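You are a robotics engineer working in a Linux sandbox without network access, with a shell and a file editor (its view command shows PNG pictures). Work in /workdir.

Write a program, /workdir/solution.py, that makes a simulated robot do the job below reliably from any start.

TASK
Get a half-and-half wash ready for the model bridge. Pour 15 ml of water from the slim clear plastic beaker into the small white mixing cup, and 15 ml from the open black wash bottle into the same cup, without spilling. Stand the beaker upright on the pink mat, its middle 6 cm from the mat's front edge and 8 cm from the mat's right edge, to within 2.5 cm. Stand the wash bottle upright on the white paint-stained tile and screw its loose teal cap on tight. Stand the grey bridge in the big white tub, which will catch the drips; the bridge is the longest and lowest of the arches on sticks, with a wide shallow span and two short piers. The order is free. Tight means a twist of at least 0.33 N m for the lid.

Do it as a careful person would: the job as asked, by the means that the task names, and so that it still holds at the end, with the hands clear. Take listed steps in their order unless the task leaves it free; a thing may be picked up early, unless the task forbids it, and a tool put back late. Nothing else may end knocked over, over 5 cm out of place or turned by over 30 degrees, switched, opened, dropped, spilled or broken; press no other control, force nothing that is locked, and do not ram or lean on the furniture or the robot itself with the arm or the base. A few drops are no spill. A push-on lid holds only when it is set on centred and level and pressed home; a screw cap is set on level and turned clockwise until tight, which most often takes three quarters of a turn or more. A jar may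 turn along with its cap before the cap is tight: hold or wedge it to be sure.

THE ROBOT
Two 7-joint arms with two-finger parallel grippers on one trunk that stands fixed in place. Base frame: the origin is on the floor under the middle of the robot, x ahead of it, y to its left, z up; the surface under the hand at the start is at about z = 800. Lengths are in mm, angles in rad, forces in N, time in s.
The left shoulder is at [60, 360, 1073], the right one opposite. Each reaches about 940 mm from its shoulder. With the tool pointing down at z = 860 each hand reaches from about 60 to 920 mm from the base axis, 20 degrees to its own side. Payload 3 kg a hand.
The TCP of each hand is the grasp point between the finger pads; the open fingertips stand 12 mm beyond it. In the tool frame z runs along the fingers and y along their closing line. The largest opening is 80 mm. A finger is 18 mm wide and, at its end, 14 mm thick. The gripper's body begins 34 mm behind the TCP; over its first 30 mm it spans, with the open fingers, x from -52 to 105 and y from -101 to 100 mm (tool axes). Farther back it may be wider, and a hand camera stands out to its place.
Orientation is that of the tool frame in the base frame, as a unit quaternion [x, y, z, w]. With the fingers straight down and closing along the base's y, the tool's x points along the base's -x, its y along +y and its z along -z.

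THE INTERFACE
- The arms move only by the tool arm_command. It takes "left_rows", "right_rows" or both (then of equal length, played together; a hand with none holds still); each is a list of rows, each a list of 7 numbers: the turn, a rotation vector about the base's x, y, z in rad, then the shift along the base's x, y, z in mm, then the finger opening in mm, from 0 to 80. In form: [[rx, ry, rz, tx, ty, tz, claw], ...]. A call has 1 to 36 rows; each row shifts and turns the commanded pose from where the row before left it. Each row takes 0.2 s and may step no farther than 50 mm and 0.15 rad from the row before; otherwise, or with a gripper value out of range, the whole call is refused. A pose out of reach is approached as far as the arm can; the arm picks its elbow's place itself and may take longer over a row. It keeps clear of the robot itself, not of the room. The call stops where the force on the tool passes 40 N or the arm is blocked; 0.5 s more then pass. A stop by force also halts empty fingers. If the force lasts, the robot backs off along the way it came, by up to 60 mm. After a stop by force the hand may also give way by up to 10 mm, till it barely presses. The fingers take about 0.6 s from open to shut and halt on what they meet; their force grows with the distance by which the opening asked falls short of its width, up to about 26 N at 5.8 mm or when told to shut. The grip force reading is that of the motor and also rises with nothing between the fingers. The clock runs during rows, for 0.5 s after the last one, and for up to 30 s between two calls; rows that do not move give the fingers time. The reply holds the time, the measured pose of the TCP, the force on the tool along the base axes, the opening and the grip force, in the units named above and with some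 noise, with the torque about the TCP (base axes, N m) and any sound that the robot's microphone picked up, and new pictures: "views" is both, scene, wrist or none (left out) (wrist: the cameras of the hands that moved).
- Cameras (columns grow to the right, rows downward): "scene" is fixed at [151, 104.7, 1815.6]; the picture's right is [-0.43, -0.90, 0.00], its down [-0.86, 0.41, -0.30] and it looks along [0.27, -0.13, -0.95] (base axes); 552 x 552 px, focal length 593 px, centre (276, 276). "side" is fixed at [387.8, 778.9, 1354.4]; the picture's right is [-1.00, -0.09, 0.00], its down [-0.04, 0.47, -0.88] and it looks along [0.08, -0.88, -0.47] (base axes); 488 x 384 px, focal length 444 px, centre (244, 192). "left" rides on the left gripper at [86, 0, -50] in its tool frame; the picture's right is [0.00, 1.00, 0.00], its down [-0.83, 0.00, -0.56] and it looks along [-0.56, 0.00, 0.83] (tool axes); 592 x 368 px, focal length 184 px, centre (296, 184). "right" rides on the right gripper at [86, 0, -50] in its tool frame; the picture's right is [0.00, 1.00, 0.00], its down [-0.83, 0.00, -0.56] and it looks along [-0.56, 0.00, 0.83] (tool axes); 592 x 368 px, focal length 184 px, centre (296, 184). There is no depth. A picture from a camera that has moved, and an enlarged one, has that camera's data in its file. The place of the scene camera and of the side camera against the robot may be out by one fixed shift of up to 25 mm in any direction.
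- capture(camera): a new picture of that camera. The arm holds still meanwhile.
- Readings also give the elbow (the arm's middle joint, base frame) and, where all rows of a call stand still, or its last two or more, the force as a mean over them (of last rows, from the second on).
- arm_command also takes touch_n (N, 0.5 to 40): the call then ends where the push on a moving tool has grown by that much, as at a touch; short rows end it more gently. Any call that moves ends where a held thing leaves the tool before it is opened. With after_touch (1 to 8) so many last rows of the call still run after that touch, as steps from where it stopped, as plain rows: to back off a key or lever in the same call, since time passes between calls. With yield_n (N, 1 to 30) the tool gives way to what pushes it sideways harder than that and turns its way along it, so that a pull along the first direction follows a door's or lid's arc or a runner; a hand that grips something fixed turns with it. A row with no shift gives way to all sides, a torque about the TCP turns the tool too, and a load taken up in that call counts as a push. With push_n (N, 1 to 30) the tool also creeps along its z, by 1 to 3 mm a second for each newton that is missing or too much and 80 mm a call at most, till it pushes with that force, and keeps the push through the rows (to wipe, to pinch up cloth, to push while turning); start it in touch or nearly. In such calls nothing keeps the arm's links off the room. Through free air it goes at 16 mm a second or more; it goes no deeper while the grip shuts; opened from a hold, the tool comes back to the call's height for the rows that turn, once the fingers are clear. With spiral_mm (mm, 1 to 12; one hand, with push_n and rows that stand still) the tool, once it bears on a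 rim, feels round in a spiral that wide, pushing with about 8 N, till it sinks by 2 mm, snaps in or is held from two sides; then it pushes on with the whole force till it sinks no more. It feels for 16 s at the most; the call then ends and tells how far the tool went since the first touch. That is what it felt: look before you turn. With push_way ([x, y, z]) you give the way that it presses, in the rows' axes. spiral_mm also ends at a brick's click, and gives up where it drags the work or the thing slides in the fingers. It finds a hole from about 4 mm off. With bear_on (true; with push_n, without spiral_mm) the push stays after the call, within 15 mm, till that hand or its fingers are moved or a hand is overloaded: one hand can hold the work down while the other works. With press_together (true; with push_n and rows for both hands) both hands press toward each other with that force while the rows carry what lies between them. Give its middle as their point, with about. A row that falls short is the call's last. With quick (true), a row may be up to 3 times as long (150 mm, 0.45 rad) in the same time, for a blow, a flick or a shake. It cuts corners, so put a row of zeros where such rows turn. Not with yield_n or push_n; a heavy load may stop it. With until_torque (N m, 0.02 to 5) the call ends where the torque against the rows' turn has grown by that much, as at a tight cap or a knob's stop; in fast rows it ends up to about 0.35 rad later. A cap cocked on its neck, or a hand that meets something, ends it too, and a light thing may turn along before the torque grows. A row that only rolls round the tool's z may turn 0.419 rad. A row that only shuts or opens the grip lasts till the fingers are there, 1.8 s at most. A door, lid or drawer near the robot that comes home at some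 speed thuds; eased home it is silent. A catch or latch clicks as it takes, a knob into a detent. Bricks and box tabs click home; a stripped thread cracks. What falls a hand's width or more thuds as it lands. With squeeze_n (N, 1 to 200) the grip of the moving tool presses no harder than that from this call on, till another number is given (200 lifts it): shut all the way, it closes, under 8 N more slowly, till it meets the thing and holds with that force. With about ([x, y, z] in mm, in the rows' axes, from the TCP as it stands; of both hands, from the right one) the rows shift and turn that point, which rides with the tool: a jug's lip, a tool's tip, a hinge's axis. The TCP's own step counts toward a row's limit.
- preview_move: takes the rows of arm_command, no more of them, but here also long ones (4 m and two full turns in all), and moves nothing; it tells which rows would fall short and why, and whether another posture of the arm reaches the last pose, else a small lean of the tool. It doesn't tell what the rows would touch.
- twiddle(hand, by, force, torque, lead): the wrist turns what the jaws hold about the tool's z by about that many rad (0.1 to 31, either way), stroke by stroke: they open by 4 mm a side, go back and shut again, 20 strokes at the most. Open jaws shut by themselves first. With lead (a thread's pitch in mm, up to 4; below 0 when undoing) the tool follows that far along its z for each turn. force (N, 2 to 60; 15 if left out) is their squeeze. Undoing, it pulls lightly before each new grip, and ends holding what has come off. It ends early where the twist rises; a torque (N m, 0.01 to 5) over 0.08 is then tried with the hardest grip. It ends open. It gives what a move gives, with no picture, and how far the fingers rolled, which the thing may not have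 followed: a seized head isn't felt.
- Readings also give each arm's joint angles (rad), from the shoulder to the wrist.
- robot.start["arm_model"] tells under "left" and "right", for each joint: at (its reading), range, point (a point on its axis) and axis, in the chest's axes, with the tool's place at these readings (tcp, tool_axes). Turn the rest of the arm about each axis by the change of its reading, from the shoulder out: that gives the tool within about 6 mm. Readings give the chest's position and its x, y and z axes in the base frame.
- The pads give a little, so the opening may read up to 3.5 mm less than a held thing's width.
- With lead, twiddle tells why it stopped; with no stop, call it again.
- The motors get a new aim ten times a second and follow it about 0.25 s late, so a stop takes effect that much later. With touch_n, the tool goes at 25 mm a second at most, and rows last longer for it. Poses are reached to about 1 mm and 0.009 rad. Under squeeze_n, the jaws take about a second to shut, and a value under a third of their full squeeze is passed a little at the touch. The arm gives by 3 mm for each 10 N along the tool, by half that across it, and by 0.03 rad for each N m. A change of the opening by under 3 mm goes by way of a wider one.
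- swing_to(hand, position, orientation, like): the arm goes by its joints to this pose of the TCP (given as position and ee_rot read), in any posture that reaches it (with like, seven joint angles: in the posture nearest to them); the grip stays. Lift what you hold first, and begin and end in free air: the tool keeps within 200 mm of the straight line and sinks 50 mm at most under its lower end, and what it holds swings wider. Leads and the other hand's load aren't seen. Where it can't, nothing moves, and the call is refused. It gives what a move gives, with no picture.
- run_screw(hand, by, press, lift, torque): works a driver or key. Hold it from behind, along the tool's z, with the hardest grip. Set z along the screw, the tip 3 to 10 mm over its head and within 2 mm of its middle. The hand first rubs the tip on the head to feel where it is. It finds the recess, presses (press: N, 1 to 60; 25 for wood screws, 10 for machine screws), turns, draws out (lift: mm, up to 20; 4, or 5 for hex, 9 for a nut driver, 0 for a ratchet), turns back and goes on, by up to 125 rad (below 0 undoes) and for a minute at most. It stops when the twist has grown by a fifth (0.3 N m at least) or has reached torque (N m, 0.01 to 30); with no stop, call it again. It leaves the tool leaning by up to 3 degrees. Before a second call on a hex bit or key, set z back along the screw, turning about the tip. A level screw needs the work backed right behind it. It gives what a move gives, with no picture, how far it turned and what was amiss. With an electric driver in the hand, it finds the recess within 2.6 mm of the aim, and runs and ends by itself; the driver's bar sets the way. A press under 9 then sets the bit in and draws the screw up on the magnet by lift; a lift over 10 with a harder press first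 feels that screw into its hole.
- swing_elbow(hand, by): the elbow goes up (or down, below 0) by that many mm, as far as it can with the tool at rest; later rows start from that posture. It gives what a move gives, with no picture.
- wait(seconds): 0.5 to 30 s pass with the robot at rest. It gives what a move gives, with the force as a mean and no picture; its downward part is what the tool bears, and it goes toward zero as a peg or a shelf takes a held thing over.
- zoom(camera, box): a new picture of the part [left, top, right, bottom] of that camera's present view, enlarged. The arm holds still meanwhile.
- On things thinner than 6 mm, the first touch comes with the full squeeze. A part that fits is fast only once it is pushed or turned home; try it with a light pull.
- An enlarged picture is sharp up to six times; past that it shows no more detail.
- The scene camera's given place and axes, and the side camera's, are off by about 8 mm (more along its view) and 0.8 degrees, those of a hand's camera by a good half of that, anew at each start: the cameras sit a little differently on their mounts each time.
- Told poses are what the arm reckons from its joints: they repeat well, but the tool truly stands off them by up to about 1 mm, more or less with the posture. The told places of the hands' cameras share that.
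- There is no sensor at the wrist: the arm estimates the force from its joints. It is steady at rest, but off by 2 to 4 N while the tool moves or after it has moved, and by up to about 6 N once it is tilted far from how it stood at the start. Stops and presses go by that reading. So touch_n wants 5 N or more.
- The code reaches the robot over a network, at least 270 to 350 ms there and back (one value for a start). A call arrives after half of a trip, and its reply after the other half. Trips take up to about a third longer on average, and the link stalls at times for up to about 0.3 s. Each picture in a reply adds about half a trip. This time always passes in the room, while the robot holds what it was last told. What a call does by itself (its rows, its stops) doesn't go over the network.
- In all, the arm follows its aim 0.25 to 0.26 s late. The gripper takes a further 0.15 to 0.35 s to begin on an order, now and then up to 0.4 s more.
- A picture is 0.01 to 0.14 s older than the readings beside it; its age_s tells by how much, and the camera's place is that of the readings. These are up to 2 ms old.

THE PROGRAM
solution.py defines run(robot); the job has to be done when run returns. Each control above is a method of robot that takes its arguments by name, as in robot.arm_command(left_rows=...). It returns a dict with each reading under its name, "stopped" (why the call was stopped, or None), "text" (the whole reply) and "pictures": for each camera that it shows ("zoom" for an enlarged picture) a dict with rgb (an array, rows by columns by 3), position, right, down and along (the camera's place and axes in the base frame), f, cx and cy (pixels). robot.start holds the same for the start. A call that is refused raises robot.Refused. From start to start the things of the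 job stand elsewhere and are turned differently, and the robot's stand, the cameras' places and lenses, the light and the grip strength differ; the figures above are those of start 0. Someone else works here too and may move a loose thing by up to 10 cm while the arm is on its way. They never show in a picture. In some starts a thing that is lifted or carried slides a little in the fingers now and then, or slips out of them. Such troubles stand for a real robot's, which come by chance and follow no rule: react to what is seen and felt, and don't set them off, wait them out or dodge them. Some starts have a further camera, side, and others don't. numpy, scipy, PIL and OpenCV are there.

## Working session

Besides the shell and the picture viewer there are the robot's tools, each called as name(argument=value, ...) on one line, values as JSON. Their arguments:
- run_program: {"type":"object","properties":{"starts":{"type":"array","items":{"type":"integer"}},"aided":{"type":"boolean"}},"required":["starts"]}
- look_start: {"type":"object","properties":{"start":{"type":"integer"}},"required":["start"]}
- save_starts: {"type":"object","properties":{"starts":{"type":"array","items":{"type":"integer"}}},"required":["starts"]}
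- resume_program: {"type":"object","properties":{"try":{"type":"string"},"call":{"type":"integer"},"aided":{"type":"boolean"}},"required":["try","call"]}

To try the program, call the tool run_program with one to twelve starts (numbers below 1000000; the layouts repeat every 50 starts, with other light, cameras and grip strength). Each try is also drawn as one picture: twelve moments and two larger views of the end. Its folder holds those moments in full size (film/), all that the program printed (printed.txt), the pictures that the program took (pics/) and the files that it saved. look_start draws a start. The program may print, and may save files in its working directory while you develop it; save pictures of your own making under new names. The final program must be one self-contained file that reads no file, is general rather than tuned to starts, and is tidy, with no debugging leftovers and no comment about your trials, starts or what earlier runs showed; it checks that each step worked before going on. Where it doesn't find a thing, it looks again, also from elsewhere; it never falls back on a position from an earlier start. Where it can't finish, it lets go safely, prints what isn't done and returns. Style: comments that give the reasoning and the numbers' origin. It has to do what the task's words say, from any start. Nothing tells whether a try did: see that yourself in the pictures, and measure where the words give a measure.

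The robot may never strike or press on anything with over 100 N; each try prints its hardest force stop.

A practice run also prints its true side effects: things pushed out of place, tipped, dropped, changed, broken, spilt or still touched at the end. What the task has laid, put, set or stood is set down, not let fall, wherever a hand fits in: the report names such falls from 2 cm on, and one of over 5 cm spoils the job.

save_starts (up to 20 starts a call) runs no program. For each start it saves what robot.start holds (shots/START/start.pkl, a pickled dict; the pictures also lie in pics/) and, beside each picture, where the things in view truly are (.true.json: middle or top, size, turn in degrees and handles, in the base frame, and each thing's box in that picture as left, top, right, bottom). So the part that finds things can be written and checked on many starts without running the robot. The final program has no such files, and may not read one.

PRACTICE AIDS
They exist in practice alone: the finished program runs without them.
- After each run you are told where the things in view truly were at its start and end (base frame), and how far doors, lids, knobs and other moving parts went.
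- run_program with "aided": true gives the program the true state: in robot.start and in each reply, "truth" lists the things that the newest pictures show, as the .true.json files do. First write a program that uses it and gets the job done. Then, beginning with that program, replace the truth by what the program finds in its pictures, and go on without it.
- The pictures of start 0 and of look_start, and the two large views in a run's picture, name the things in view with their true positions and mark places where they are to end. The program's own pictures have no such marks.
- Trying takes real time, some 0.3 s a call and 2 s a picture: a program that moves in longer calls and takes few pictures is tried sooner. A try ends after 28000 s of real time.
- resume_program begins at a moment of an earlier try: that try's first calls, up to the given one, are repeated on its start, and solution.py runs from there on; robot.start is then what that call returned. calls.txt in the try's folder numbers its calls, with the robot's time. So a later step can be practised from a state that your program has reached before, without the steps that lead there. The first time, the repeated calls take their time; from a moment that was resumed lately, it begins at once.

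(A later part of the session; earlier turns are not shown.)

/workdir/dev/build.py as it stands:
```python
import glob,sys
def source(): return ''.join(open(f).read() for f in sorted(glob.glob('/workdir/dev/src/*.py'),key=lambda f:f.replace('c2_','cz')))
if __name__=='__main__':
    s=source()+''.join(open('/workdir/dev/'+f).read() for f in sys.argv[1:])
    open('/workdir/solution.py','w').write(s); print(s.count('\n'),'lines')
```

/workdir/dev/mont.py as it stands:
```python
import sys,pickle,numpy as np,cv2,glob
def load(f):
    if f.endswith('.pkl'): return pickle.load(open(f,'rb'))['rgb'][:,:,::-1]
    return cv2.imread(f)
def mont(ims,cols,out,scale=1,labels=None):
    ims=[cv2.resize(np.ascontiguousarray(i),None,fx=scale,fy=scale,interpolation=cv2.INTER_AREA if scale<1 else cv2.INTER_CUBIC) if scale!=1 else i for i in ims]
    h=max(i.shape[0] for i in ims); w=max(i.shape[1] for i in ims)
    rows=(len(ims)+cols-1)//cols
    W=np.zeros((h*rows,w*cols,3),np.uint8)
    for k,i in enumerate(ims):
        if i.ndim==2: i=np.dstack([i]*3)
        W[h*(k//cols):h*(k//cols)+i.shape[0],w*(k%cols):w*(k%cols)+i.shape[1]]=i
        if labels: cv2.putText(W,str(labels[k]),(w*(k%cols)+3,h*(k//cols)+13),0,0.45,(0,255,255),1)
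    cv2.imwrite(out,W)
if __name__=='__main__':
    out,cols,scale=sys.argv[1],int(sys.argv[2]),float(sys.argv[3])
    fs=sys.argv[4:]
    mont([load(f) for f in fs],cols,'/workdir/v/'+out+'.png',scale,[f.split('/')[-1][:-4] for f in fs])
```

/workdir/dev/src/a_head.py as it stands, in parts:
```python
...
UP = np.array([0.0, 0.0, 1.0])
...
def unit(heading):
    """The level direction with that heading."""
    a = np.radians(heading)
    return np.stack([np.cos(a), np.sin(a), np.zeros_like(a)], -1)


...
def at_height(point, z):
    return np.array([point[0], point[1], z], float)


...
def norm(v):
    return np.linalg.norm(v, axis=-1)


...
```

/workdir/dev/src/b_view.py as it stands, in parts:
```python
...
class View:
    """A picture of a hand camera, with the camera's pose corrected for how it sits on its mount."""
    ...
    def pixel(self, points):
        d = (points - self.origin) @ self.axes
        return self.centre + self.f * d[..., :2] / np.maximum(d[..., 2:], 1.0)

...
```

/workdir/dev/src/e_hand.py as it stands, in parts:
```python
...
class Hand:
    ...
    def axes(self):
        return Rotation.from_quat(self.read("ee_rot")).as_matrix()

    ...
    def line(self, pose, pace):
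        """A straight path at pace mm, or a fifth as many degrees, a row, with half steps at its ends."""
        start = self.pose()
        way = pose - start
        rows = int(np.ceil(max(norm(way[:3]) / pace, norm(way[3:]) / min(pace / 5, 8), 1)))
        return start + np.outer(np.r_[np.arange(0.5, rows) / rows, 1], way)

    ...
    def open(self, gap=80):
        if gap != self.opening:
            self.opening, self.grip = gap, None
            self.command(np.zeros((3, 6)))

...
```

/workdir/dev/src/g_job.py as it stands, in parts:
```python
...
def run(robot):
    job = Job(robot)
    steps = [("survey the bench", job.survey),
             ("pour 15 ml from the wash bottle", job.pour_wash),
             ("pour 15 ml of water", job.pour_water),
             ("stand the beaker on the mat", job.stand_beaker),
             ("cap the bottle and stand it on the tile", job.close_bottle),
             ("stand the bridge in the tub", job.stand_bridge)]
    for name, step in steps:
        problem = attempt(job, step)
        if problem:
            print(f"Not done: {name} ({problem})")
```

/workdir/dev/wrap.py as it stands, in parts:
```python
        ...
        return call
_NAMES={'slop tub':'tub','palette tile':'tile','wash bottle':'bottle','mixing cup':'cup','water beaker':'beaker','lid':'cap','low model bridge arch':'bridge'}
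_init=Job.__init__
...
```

```bash
cd /workdir; R=runs/012_start0; python3 dev/mont.py br 2 1.3 $R/p165.pkl $R/p168.pkl $R/p171.pkl $R/p174.pkl; ls $R/film; grep -n "close_bottle\|recover" $R/log.txt | sed -e "s/ q \[[^]]*\]//" -e 's/close_bottle\///' | grep -v captu | cut -c1-260 | sed -n 8,60p
```

```text
00_0s.png
01_18s.png
02_45s.png
03_71s.png
04_95s.png
05_123s.png
06_147s.png
07_196s.png
08_233s.png
09_275s.png
10_343s.png
11_394s.png
123:85 arm_c fetch/take/shut/command r 188.7 [320.1, 220.5, 815.1] F [-0.7, -0.6, -0.7] g 32.9 25.4 
124:86 arm_c fetch/take/go/play/command r 191.3 [320.3, 220.7, 939.8] F [-0.5, -1.1, -1.1] g 32.9 26.0 
126:87 arm_c start_thread/go/play/command r 194.7 [374.0, -120.7, 939.5] F [-1.7, -0.3, 0.0] g 32.9 25.4 
131:90 zoom start_thread/close_up r None ('beaker', [559.0, -320.0, 838.0], 40.0, 0) ('cup', [437.0, -228.0, 821.0], -175.0, 0) ('bottle', [443.0, -117.0, 845.0], 177.0, 0) ('tile', [347.0, -29.0, 803.0], 120.0, 0) ('arch', [771.0, 209.0, 810.0], -104.0, 5) ('
132:91 arm_c start_thread/go/play/command r 198.1 [443.2, -116.8, 914.3] F [-1.2, -0.2, -1.2] g 32.9 25.7 
133:92 arm_c start_thread/lower/play/command r 200.4 [443.6, -116.4, 895.5] F [-2.1, 0.3, 0.2] g 32.9 26.1 stopped in row 7 (right hand): the force on the tool changed by as much as was asked; the commanded pose now lies on the row's line, as far along as the 
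134:93 arm_c start_thread/turn/play/command r 203.3 [444.4, -116.5, 893.8] F [-1.2, -1.7, 9.7] g 32.9 26.1 
135:94 arm_c start_thread/grip_anew/open/command r 205.6 [444.4, -116.9, 893.9] F [-0.8, 0.1, -0.2] g 46.8 0.0 
136:95 arm_c start_thread/grip_anew/turn/play/command r 208.0 [443.0, -116.6, 890.2] F [0.0, -0.2, -1.3] g 46.8 0.1 
137:96 arm_c start_thread/grip_anew/shut/command r 209.8 [443.1, -116.5, 890.3] F [0.5, 0.4, -1.5] g 32.9 26.2 
138:97 arm_c start_thread/grip_anew/shut/command r 210.9 [443.0, -116.5, 890.3] F [0.6, 0.3, -1.5] g 32.9 26.1 
139:98 arm_c start_thread/turn/play/command r 213.8 [444.4, -116.1, 888.9] F [0.3, -3.9, 8.8] g 32.9 25.8 
140:99 arm_c start_thread/grip_anew/open/command r 216.0 [444.4, -116.0, 889.0] F [0.1, 0.0, -0.6] g 47.1 0.0 
141:100 arm_c start_thread/grip_anew/turn/play/command r 218.5 [443.5, -116.7, 885.1] F [-0.6, -1.1, 0.4] g 47.1 0.1 
142:101 arm_c start_thread/grip_anew/shut/command r 220.3 [443.5, -116.5, 885.1] F [-1.0, -0.4, 0.2] g 32.5 26.1 
143:102 arm_c start_thread/grip_anew/shut/command r 221.4 [443.5, -116.5, 885.1] F [-1.2, -0.1, 0.0] g 32.5 25.8 
144:103 arm_c start_thread/turn/play/command r 224.3 [444.5, -116.5, 885.0] F [-0.8, -2.6, 8.2] g 32.5 26.1 
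145:104 arm_c start_thread/go/play/command r 226.1 [442.9, -116.8, 901.6] F [-0.9, -0.1, -1.7] g 32.5 25.7 
147:106 arm_c start_thread/go/play/command r 228.9 [443.5, -116.9, 986.3] F [-1.7, -0.6, -0.4] g 32.5 26.2 
149:107 arm_c tighten/go/play/command r 232.9 [398.4, 0.3, 1073.4] F [-1.3, -0.9, -1.8] g 32.5 26.3 
151:108 swing tighten/swing l 237.9 [398.8, 132.7, 1015.2] F [-2.2, 2.5, 0.4] g 80.0 0.0  dlike 0.06
152:109 arm_c tighten/go/play/command l 240.5 [398.8, 3.1, 1014.9] F [-2.1, 2.9, -0.7] g 80.0 0.2 
153:110 arm_c tighten/shut/command l 242.5 [398.6, 3.2, 1014.8] F [-3.4, 3.0, -1.4] g 43.1 25.5 
154:111 arm_c tighten/shut/command l 243.6 [398.6, 3.2, 1014.8] F [-3.5, 2.6, -1.7] g 43.1 25.2 
155:112 arm_c tighten/turn/play/command r 245.6 [398.9, -0.1, 1073.6] F [-2.2, -2.9, -0.8] g 32.5 26.3 
156:113 arm_c tighten/turn/play/command r 247.7 [399.1, 0.3, 1073.3] F [-1.3, -3.5, -2.1] g 32.5 26.1 
157:114 arm_c tighten/grip_anew/open/command r 249.3 [398.9, -0.0, 1073.9] F [-2.3, -1.0, -1.3] g 46.8 0.1 
158:115 arm_c tighten/grip_anew/turn/play/command r 251.3 [398.9, -0.3, 1073.8] F [-1.5, -0.2, -1.1] g 46.8 0.0 
159:116 arm_c tighten/grip_anew/shut/command r 253.7 [398.8, -0.1, 1073.9] F [-2.0, -4.1, 0.3] g 32.9 26.2 
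160:117 arm_c tighten/grip_anew/shut/command r 254.7 [398.8, -0.1, 1073.9] F [-2.0, -3.9, 0.7] g 32.9 26.1 
161:118 arm_c tighten/open/command l 256.6 [398.9, 3.6, 1014.6] F [-2.2, 3.8, -0.8] g 80.0 0.0 
162:119 arm_c tighten/go/play/command l 258.6 [398.7, 133.1, 1015.3] F [-3.1, 2.8, -1.0] g 80.0 0.0 
164:120 swing tighten/park/swing l 261.1 [414.0, 390.5, 1024.3] F [-0.4, 1.7, -1.3] g 80.0 0.2  dlike 0.04
165:121 swing tighten/park/swing l 263.4 [249.3, 680.5, 1100.1] F [0.2, 3.1, -0.9] g 80.0 0.1  dlike 0.07
167:122 arm_c go/play/command r 265.3 [407.4, -29.5, 1020.7] F [-1.6, -0.4, 0.1] g 32.9 25.7 
172:124 arm_c set_down/go/play/command r 267.9 [346.3, -28.8, 1006.3] F [-0.9, -0.9, -1.0] g 32.9 26.8 
173:125 arm_c set_down/lower/play/command r 274.9 [346.9, -28.5, 893.0] F [-0.2, -1.0, 0.7] g 32.9 25.6 
174:126 arm_c recover/go/play/command r 277.1 [346.5, -28.8, 959.5] F [-2.5, 0.0, -0.5] g 32.9 26.4 
176:127 arm_c recover/set_down/go/play/command r 279.5 [444.5, -119.6, 999.1] F [-0.6, -0.7, -1.4] g 32.9 26.0 
177:128 arm_c recover/set_down/lower/play/command r 286.5 [444.4, -119.6, 886.5] F [-1.0, -1.3, -0.8] g 32.9 25.8 
178:129 arm_c recover/go/play/command r 288.6 [443.8, -119.7, 960.0] F [-1.0, -1.1, -1.5] g 32.9 26.0 
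180:130 arm_c recover/set_down/go/play/command r 290.5 [444.3, -119.3, 998.9] F [-1.8, -0.5, -1.4] g 32.9 26.2 
181:131 arm_c recover/set_down/lower/play/command r 297.5 [444.2, -119.3, 886.3] F [-2.3, 0.1, -0.4] g 32.9 26.4 
182:132 arm_c recover/go/play/command r 299.6 [444.2, -119.9, 959.4] F [-1.2, -1.1, -0.6] g 32.9 25.8 
184:133 arm_c recover/set_down/go/play/command r 301.3 [443.8, -119.8, 998.9] F [-0.5, -1.1, -0.4] g 32.9 25.7 
185:134 arm_c recover/set_down/lower/play/command r 308.4 [444.2, -119.9, 885.9] F [-1.7, 0.0, 0.8] g 32.9 26.4 
```

View /workdir/v/br.png

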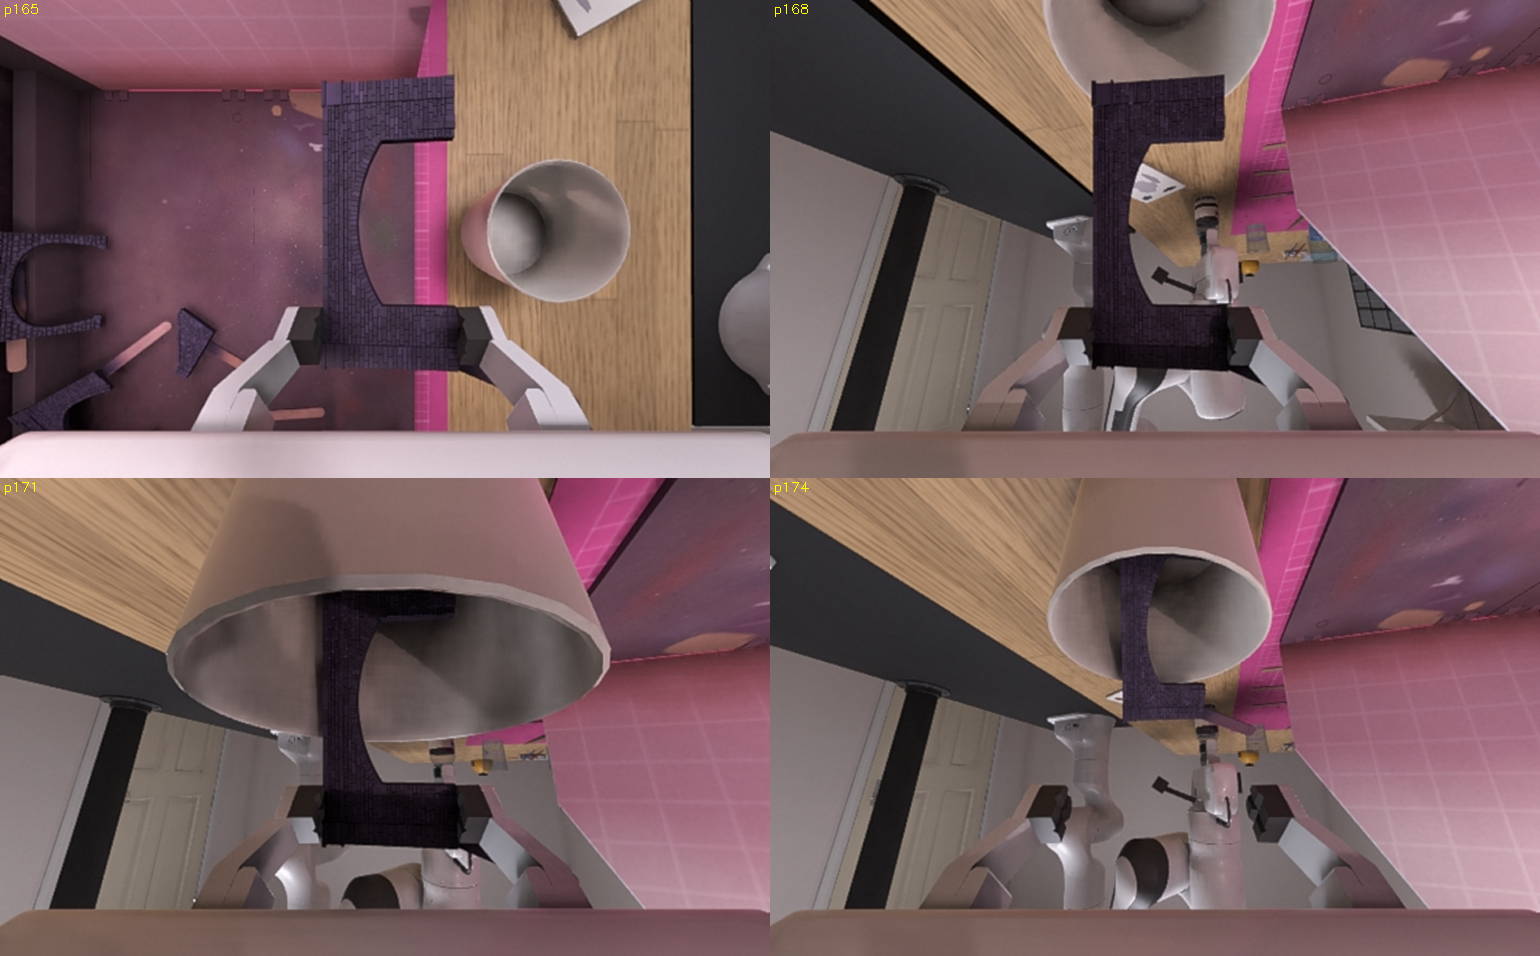

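```bash
cd /workdir; R=runs/012_start0; python3 dev/mont.py lv 2 1.3 $R/p029.pkl $R/p038.pkl $R/p055.pkl $R/p064.pkl $R/p074.pkl $R/p123.pkl; cat dev/mont.py; cd dev; cat > t1.py <<'E'
import pickle
from build import source
exec(source())
np.set_printoptions(precision=2,suppress=True,linewidth=170)
P=pickle.load(open('../runs/012_start0/p165.pkl','rb')); v=View(P,P['mount'],P['wood'],57)
print(P['truth']['slop tub'],P['known']['tub'],v.origin)
c=P['known']['tub'][0]
im=cv2.resize(P['rgb'],None,fx=5,fy=5,interpolation=cv2.INTER_CUBIC)
for r,z in((52,80),(35,2),(40,2)):
    for u in v.pixel(c+z*UP+r*unit(np.arange(0,360,10))): cv2.circle(im,tuple(np.int32((u+.5)*5)),1,(255,0,0),-1)
cv2.imwrite('../v/tub.png',im[550:1200,1700:2500,::-1])
for n in (168,171,174):
    P=pickle.load(open('../runs/012_start0/p%d.pkl'%n,'rb')); print(P['truth']['low model bridge arch'])
E
python3 t1.py
```

```text
import sys,pickle,numpy as np,cv2,glob
def load(f):
    if f.endswith('.pkl'): return pickle.load(open(f,'rb'))['rgb'][:,:,::-1]
    return cv2.imread(f)
def mont(ims,cols,out,scale=1,labels=None):
    ims=[cv2.resize(np.ascontiguousarray(i),None,fx=scale,fy=scale,interpolation=cv2.INTER_AREA if scale<1 else cv2.INTER_CUBIC) if scale!=1 else i for i in ims]
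    h=max(i.shape[0] for i in ims); w=max(i.shape[1] for i in ims)
    rows=(len(ims)+cols-1)//cols
    W=np.zeros((h*rows,w*cols,3),np.uint8)
    for k,i in enumerate(ims):
        if i.ndim==2: i=np.dstack([i]*3)
        W[h*(k//cols):h*(k//cols)+i.shape[0],w*(k%cols):w*(k%cols)+i.shape[1]]=i
        if labels: cv2.putText(W,str(labels[k]),(w*(k%cols)+3,h*(k//cols)+13),0,0.45,(0,255,255),1)
    cv2.imwrite(out,W)
if __name__=='__main__':
    out,cols,scale=sys.argv[1],int(sys.argv[2]),float(sys.argv[3])
    fs=sys.argv[4:]
    mont([load(f) for f in fs],cols,'/workdir/v/'+out+'.png',scale,[f.split('/')[-1][:-4] for f in fs])
{'name': 'slop tub', 'centre': [440.0, 243.0, 840.0], 'size': [104.0, 101.0, 80.0], 'yaw': -19.0, 'tilt': 0, 'foot_top_z': [800.0, 880.0]} (array([439.9, 243. , 800. ]), np.float64(0.0)) [ 566.49  249.7  1052.5 ]
{'name': 'low model bridge arch', 'centre': [463.0, 216.0, 979.0], 'size': [153.0, 116.0, 18.0], 'yaw': 76.0, 'tilt': 76, 'foot_top_z': [902.0, 1057.0]}
{'name': 'low model bridge arch', 'centre': [460.0, 201.0, 878.0], 'size': [153.0, 116.0, 18.0], 'yaw': 76.0, 'tilt': 76, 'foot_top_z': [801.0, 955.0]}
{'name': 'low model bridge arch', 'centre': [462.0, 196.0, 859.0], 'size': [153.0, 116.0, 18.0], 'yaw': 71.0, 'tilt': 49, 'foot_top_z': [792.0, 926.0]}
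```

View /workdir/v/lv.png

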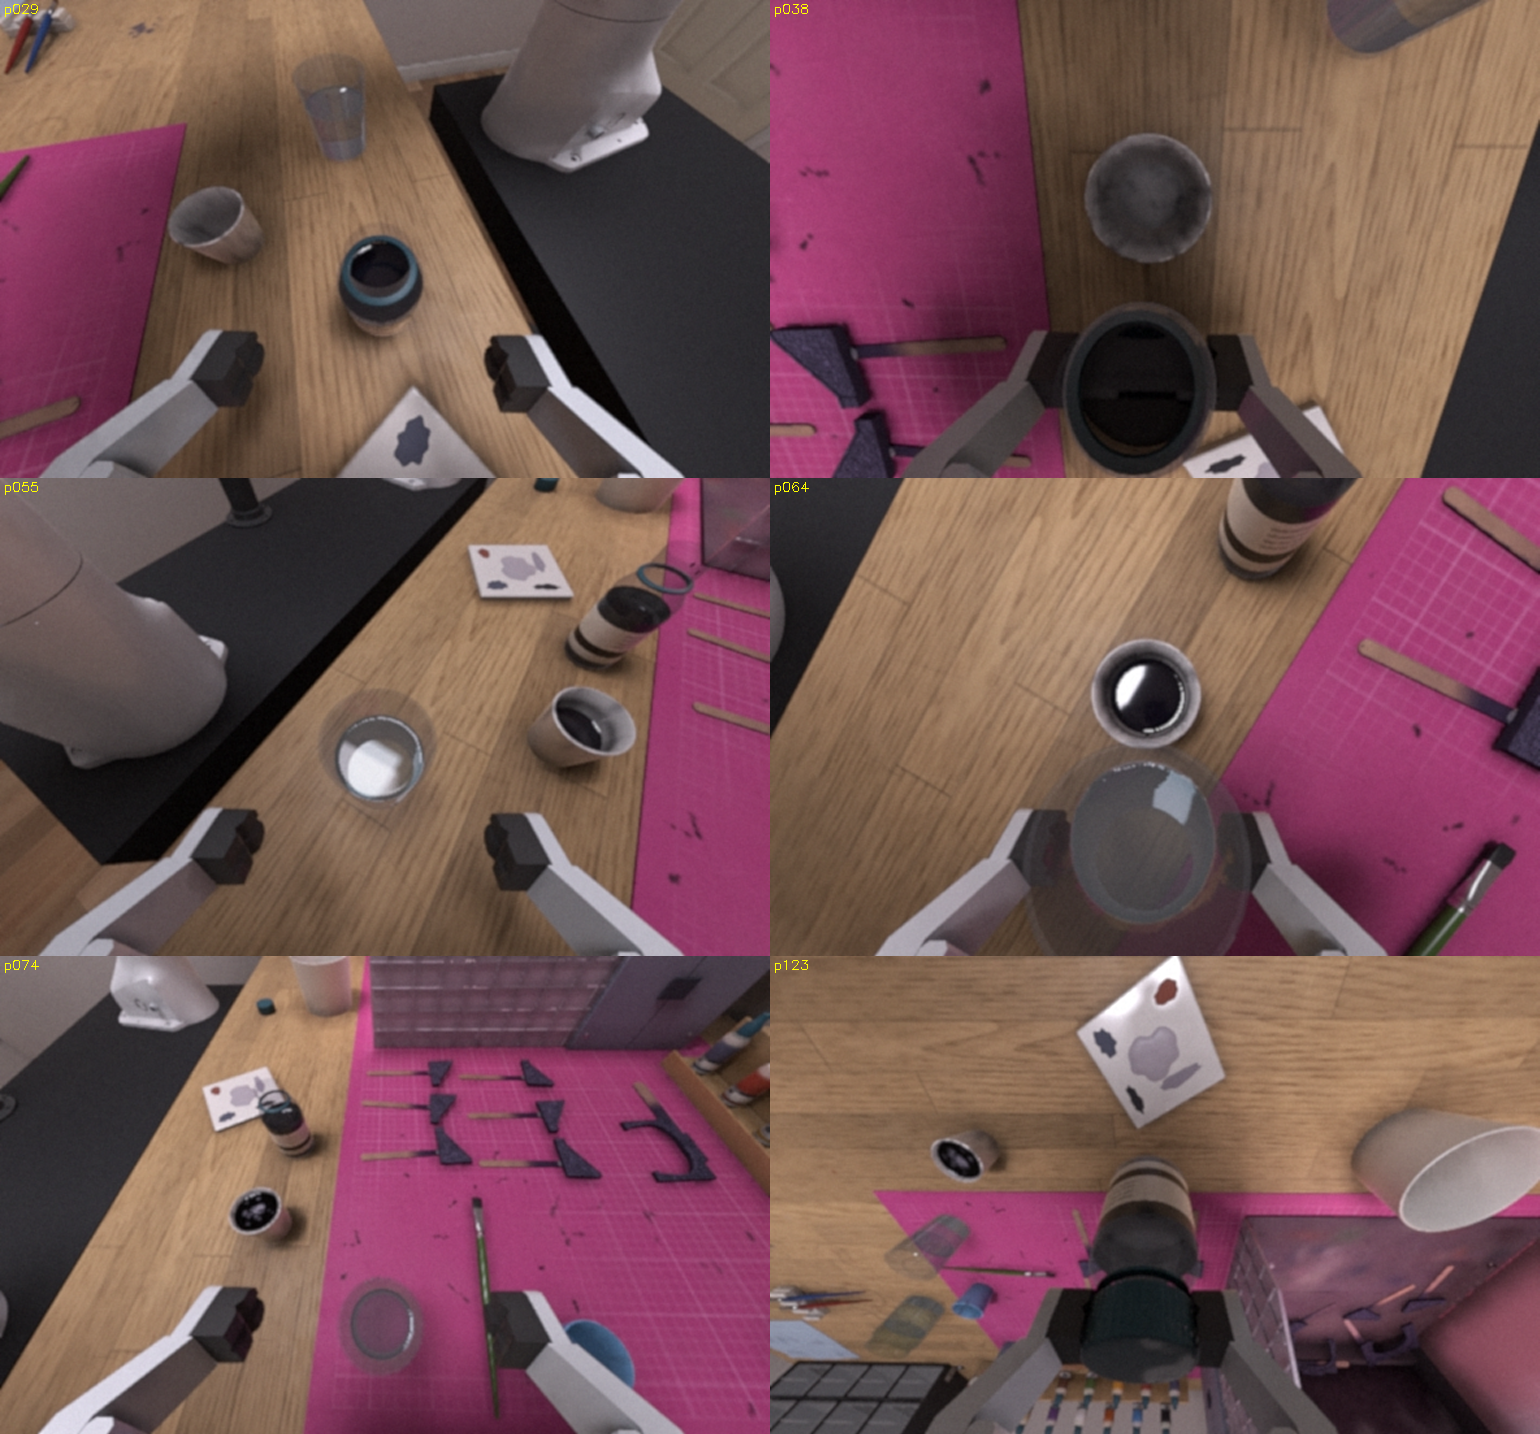

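View /workdir/v/tub.png

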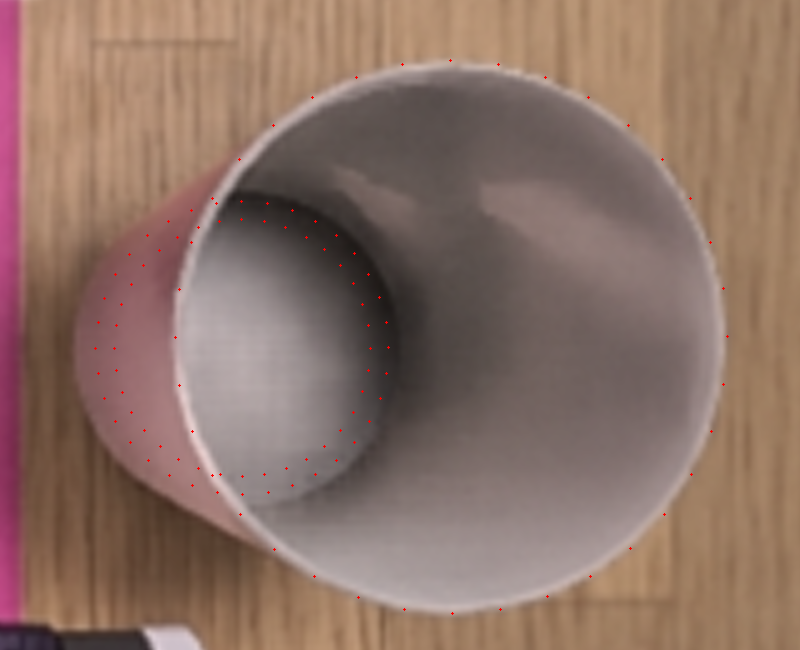

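```bash
cd /workdir/dev; cat > t1.py <<'E'
import pickle
from build import source
exec(source())
from mont import mont
np.set_printoptions(precision=2,suppress=True,linewidth=170)
ims=[];lab=[]
for n,name,r in [(n,'wash bottle',21) for n in (17,19,21,23,53,55,62,74)]+[(n,'water beaker',24.5) for n in (19,27,29,88)]:
    P=pickle.load(open('../runs/012_start0/p%03d.pkl'%n,'rb'))
    S=pickle.load(open('../runs/012_start0/state050.pkl','rb'))['hands'][P['side']=='right']
    v=View(P,S['mount'],S['wood'],57)
    c=at_height(P['truth'][name]['centre'],800)
    away=c-v.origin; away[2]=0; away/=norm(away); side=np.cross(away,UP)
    # picture rectified on the vertical plane through the far edge of the liquid
    zs=np.arange(110,-20,-.25); ss=np.arange(-40,40,.25)
    pts=c+r*away+zs[:,None,None]*UP+ss[None,:,None]*side
    uv=v.pixel(pts).astype(np.float32)
    im=cv2.remap(P['rgb'],uv,None,cv2.INTER_CUBIC)
    for z in range(0,100,5):
        y=int((110-z)*4); cv2.line(im,(150,y),(170 if z%10==0 else 160,y),(255,255,0),1)
        if z%10==0: cv2.putText(im,str(z),(290,y+4),0,.4,(255,255,0))
    ims.append(im[:,:,::-1]); lab.append('%d el%.0f'%(n,np.degrees(np.arctan2(v.origin[2]-850,norm((c-v.origin)[:2])))))
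mont(ims,6,'../v/lv2.png',1,lab)
E
python3 t1.py
```

```text
(no output)
```

View /workdir/v/lv2.png

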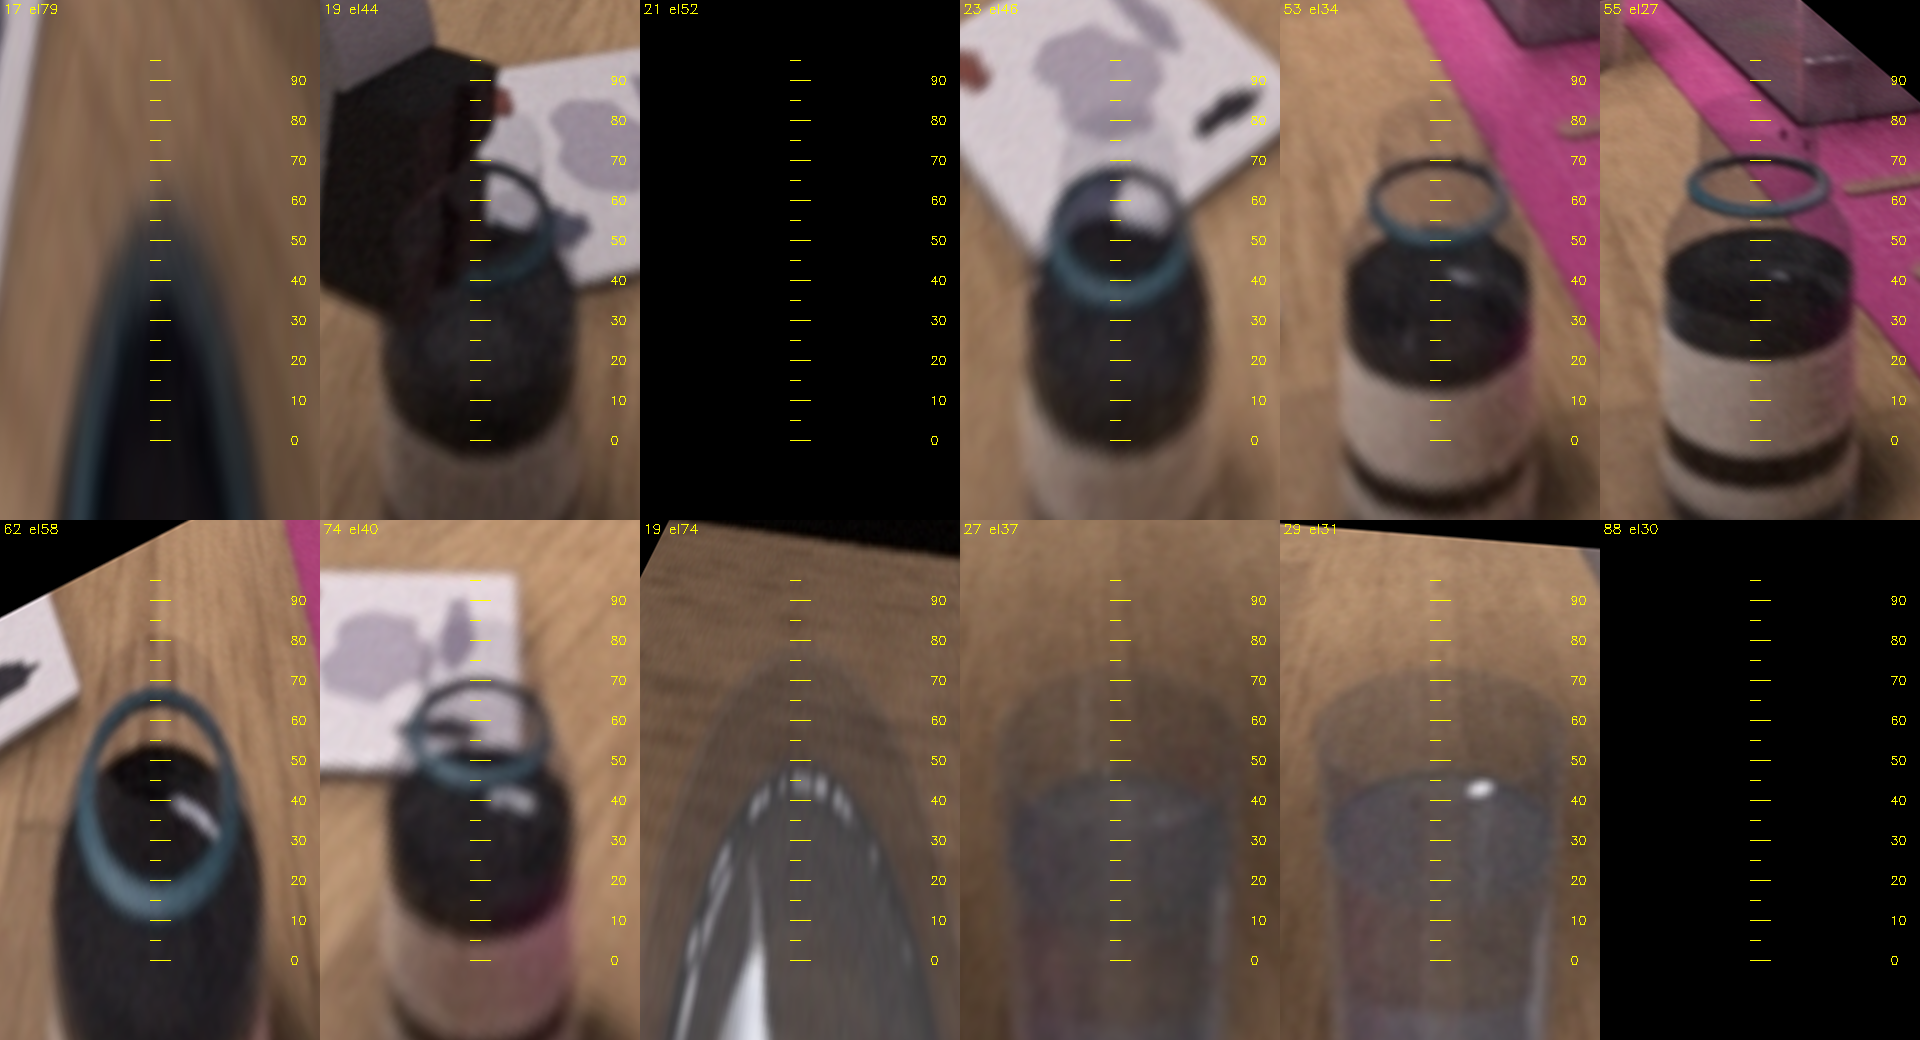

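```bash
cd /workdir; cat > solution.py <<'E'
import numpy as np, pickle
def run(robot):
    for cam in ('side','scene'):
        r=robot.capture(camera=cam); P=r['pictures'][cam]
        T=r['truth']; T=T.get('things') if isinstance(T,dict) else T
        for t in T:
            if t['name'] in('wash bottle','water beaker','mixing cup') and t['centre'][0]<640 and (cam=='side'):
                d=np.array([P[k] for k in('right','down','along')])@(np.array(t['centre'])-P['position'])
                u=np.array([P['cx'],P['cy']])+P['f']*d[:2]/d[2]
                Z=robot.zoom(camera=cam,box=[int(u[0]-40),int(u[1]-40),int(u[0]+40),int(u[1]+40)])['pictures']['zoom']
                pickle.dump(dict(Z,t=t),open('z_%s_%s.pkl'%(cam,t['name'].split()[-1]),'wb')); print(t)
E
```

```text
(no output)
```

resume_program(try="012_start0", call=24, aided=true)

```text
start 0: the program ran to its end; ended at 47 s after 5 calls; force stops 0; side effects: none; picture: runs/013_start0/film.png
truly, at the start (base frame, mm): water beaker middle [335.0, -318.0, 836.0], turned 70.0 degrees; mixing cup middle [437.0, -228.0, 821.0], turned -175.0 degrees; craft mat middle [800.0, 70.0, 792.0], turned -90.0 degrees; wash bottle middle [335.0, -150.0, 845.0], turned 132.0 degrees; palette tile middle [347.0, -29.0, 803.0], turned 120.0 degrees; low model bridge arch middle [771.0, 209.0, 810.0], turned -104.0 degrees; slop tub middle [440.0, 243.0, 840.0], turned -19.0 degrees; booth light switch middle [720.0, 138.0, 1181.0], turned to 24.0 degrees (shut -24.0, open 24.0); booth fan switch middle [706.0, 192.0, 1181.0], turned to -24.0 degrees (shut -24.0, open 24.0); flat paintbrush middle [655.0, -290.0, 806.0], turned 86.0 degrees; mixing cup middle [710.0, -340.0, 823.0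], turned -70.0 degrees; left-hand brick wing wall middle [595.0, -124.0, 806.0], turned -87.0 degrees; right-hand stone wing wall middle [595.0, 18.0, 806.0], turned -88.0 degrees; right-hand brick wing wall middle [590.0, -54.0, 806.0], turned -93.0 degrees; rinse jar middle [760.0, -470.0, 842.0], turned -90.0 degrees; left-hand stone wing wall middle [739.0, 23.0, 806.0], turned -94.0 degrees
truly, at the end (base frame, mm): water beaker middle [335.0, -318.0, 836.0], turned 70.0 degrees; mixing cup middle [437.0, -228.0, 821.0], turned -175.0 degrees; craft mat middle [800.0, 70.0, 792.0], turned -90.0 degrees; wash bottle middle [335.0, -150.0, 845.0], turned 132.0 degrees; palette tile middle [347.0, -29.0, 803.0], turned 120.0 degrees; low model bridge arch middle [771.0, 209.0, 810.0], turned -104.0 degrees; slop tub middle [440.0, 243.0, 840.0], turned -19.0 degrees; sponge middle [545.0, 700.0, 816.0]
truly, parts that move: booth light switch turns from -24 (shut) to 24 (open) degrees: 24 at the start, 24 to 24 on the way, 24 at the end; booth fan switch turns from -24 (shut) to 24 (open) degrees: -24 at the start, -24 to -24 on the way, -24 at the end
{'name': 'water beaker', 'centre': [335.0, -318.0, 836.0], 'size': [56.0, 55.0, 72.0], 'yaw': 70.0, 'tilt': 0, 'foot_top_z': [800.0, 872.0]}
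{'name': 'mixing cup', 'centre': [437.0, -228.0, 821.0], 'size': [48.0, 47.0, 42.0], 'yaw': -175.0, 'tilt': 0, 'foot_top_z': [800.0, 842.0]}
{'name': 'wash bottle', 'centre': [335.0, -150.0, 845.0], 'size': [44.0, 44.0, 90.0], 'yaw': 132.0, 'tilt': 0, 'foot_top_z': [800.0, 890.0]}
```

resume_program(try="012_start0", call=75, aided=true)

```text
start 0: the program ran to its end; ended at 170 s after 5 calls; force stops 0; side effects: none; picture: runs/014_start0/film.png
truly, at the start (base frame, mm): water beaker middle [335.0, -318.0, 836.0], turned 70.0 degrees; mixing cup middle [437.0, -228.0, 821.0], turned -175.0 degrees; craft mat middle [800.0, 70.0, 792.0], turned -90.0 degrees; wash bottle middle [335.0, -150.0, 845.0], turned 132.0 degrees; palette tile middle [347.0, -29.0, 803.0], turned 120.0 degrees; low model bridge arch middle [771.0, 209.0, 810.0], turned -104.0 degrees; slop tub middle [440.0, 243.0, 840.0], turned -19.0 degrees; booth light switch middle [720.0, 138.0, 1181.0], turned to 24.0 degrees (shut -24.0, open 24.0); booth fan switch middle [706.0, 192.0, 1181.0], turned to -24.0 degrees (shut -24.0, open 24.0); flat paintbrush middle [655.0, -290.0, 806.0], turned 86.0 degrees; mixing cup middle [710.0, -340.0, 823.0], turned -70.0 degrees; left-hand brick wing wall middle [595.0, -124.0, 806.0], turned -87.0 degrees; right-hand stone wing wall middle [595.0, 18.0, 806.0], turned -88.0 degrees; right-hand brick wing wall middle [590.0, -54.0, 806.0], turned -93.0 degrees; rinse jar middle [760.0, -470.0, 842.0], turned -90.0 degrees; left-hand stone wing wall middle [739.0, 23.0, 806.0], turned -94.0 degrees
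truly, at the end (base frame, mm): water beaker middle [559.0, -320.0, 838.0], turned 40.0 degrees; mixing cup middle [437.0, -228.0, 821.0], turned -175.0 degrees; craft mat middle [800.0, 70.0, 792.0], turned -90.0 degrees; wash bottle middle [443.0, -117.0, 845.0], turned 177.0 degrees; palette tile middle [347.0, -29.0, 803.0], turned 120.0 degrees; low model bridge arch middle [771.0, 209.0, 810.0], turned -104.0 degrees; slop tub middle [440.0, 243.0, 840.0], turned -19.0 degrees; sponge middle [545.0, 700.0, 816.0]; airbrush trigger middle [617.0, 600.0, 893.0], slid to -0.0 (shut 0.0, open 4.0); small spray bottle middle [570.0, 900.0, 912.0], turned -180.0 degrees
truly, parts that move: booth light switch turns from -24 (shut) to 24 (open) degrees: 24 at the start, 24 to 24 on the way, 24 at the end; booth fan switch turns from -24 (shut) to 24 (open) degrees: -24 at the start, -24 to -24 on the way, -24 at the end; airbrush trigger slides from 0 (shut) to 4 (open) mm: -0 at the start, -0 to -0 on the way, -0 at the end
{'name': 'water beaker', 'centre': [559.0, -320.0, 838.0], 'size': [56.0, 55.0, 72.0], 'yaw': 40.0, 'tilt': 0, 'foot_top_z': [802.0, 874.0]}
{'name': 'mixing cup', 'centre': [437.0, -228.0, 821.0], 'size': [48.0, 47.0, 42.0], 'yaw': -175.0, 'tilt': 0, 'foot_top_z': [800.0, 842.0]}
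{'name': 'wash bottle', 'centre': [443.0, -117.0, 845.0], 'size': [44.0, 44.0, 90.0], 'yaw': 177.0, 'tilt': 0, 'foot_top_z': [800.0, 890.0]}
```

```bash
cd /workdir; python3 dev/mont.py lv3 3 1.3 runs/013_start0/z_*.pkl runs/014_start0/z_*.pkl
```

```text
(no output)
```

View /workdir/v/lv3.png

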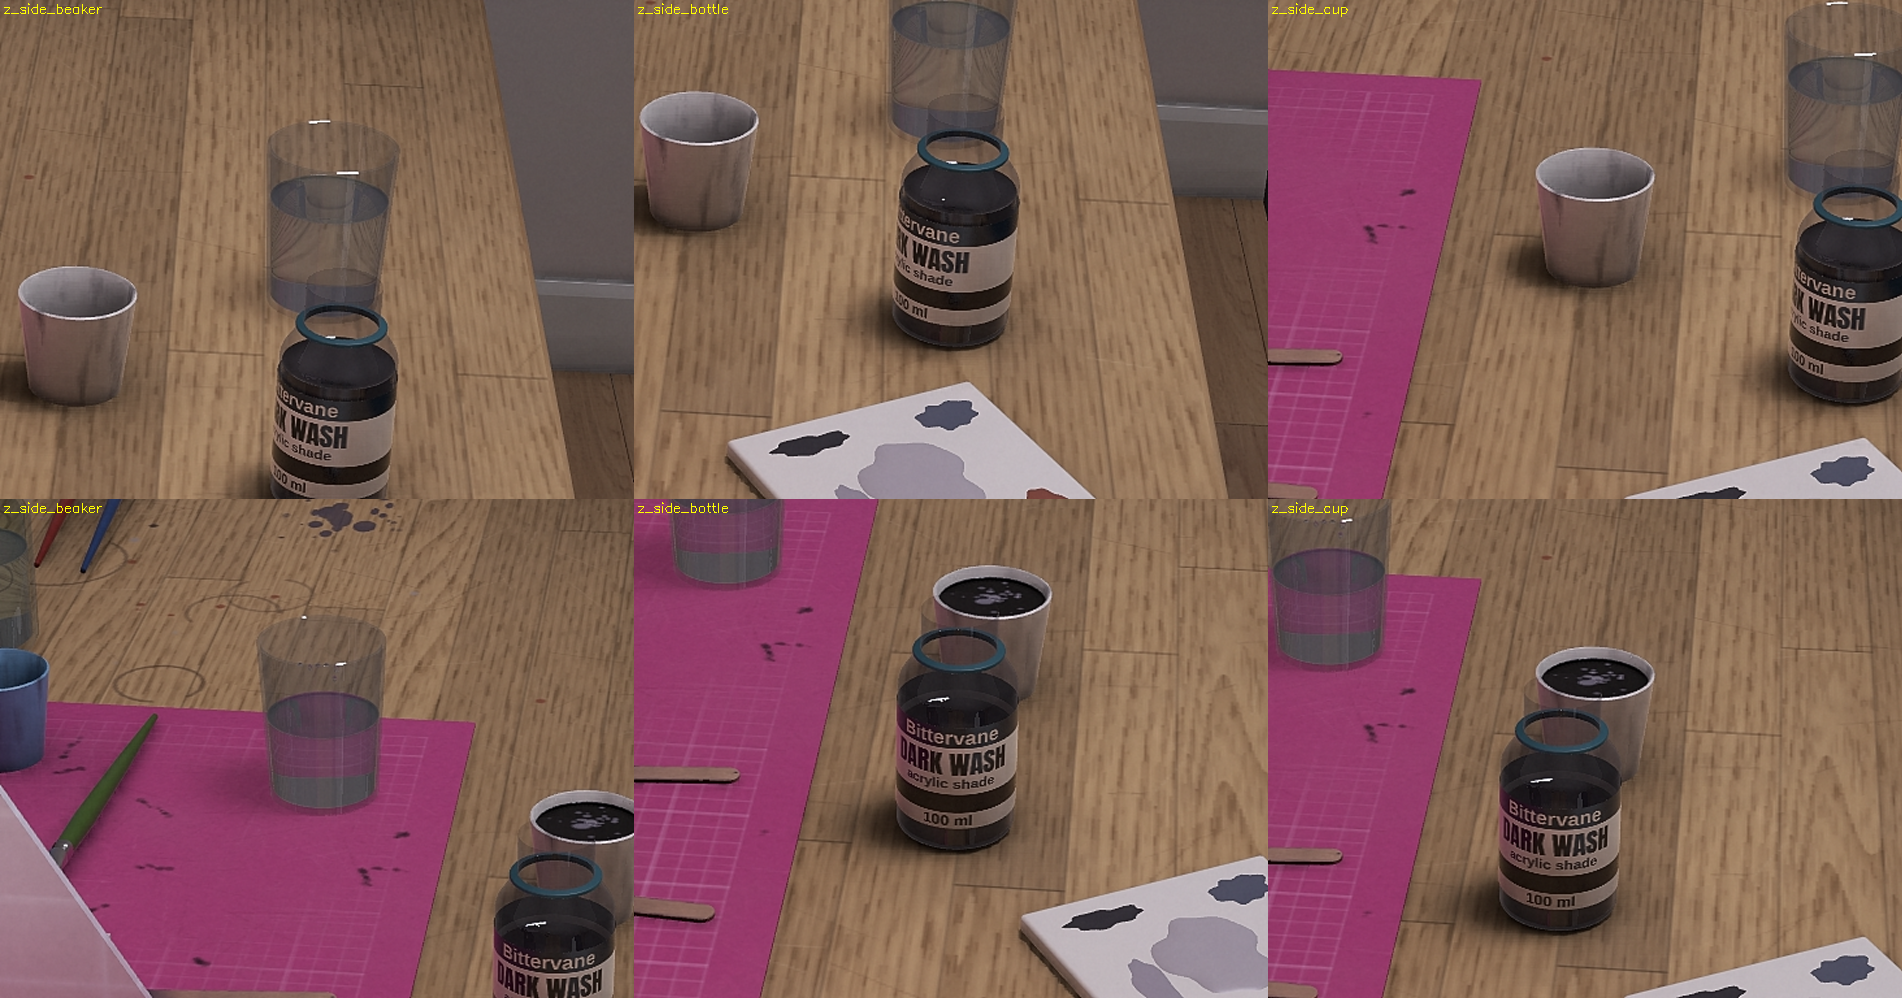

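```bash
cd /workdir/dev; cat > t1.py <<'E'
import pickle
from build import source
exec(source())
from mont import mont
ims=[];lab=[]
for run,name,uv0,z0 in [(13,'bottle',(963-634,149),73.5),(14,'bottle',(959-634,649-499),73.5),(13,'beaker',(333,148),72),(14,'beaker',(321,643-499),74),(14,'cup',(1594-1268,673-499),42)]:
    P=pickle.load(open('../runs/0%d_start0/z_side_%s.pkl'%(run,name),'rb'))
    v=View(P,np.zeros(6))
    ray=v.axes@np.r_[(np.array(uv0)/1.3-v.centre)/v.f,1]
    c=np.array(P['t']['centre']); c[2]=800+z0
    top=v.origin+ray*((c-v.origin)@v.axes[:,2]); c=top-(z0-(2 if z0==74 else 0))*UP
    away=c-v.origin; away[2]=0; away/=norm(away); side=np.cross(away,UP)
    k=8; zs=np.arange(100,-15,-1/k); ss=np.arange(-29,29,1/k)
    pts=c+zs[:,None,None]*UP+ss[None,:,None]*side
    im=cv2.remap(P['rgb'],v.pixel(pts).astype(np.float32),None,cv2.INTER_CUBIC)
    im=np.uint8(255*(im/255.)**.6)
    for z in range(-10,100,1):
        y=int((100-z)*k); cv2.line(im,(232,y),(232+(16 if z%10==0 else 9 if z%5==0 else 3),y),(255,255,0),1)
        if z%10==0: cv2.putText(im,str(z),(250,y+4),0,.4,(255,255,0))
    ims.append(im[:,40:-40,::-1] if name!='beaker' else im[:,:-80,::-1]); lab.append('%d el%.1f'%(run,np.degrees(np.arctan2(v.origin[2]-c[2]-50,norm((c-v.origin)[:2])))))
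mont(ims,5,'../v/lv2.png',1,lab)
E
python3 t1.py
```

```text
(no output)
```

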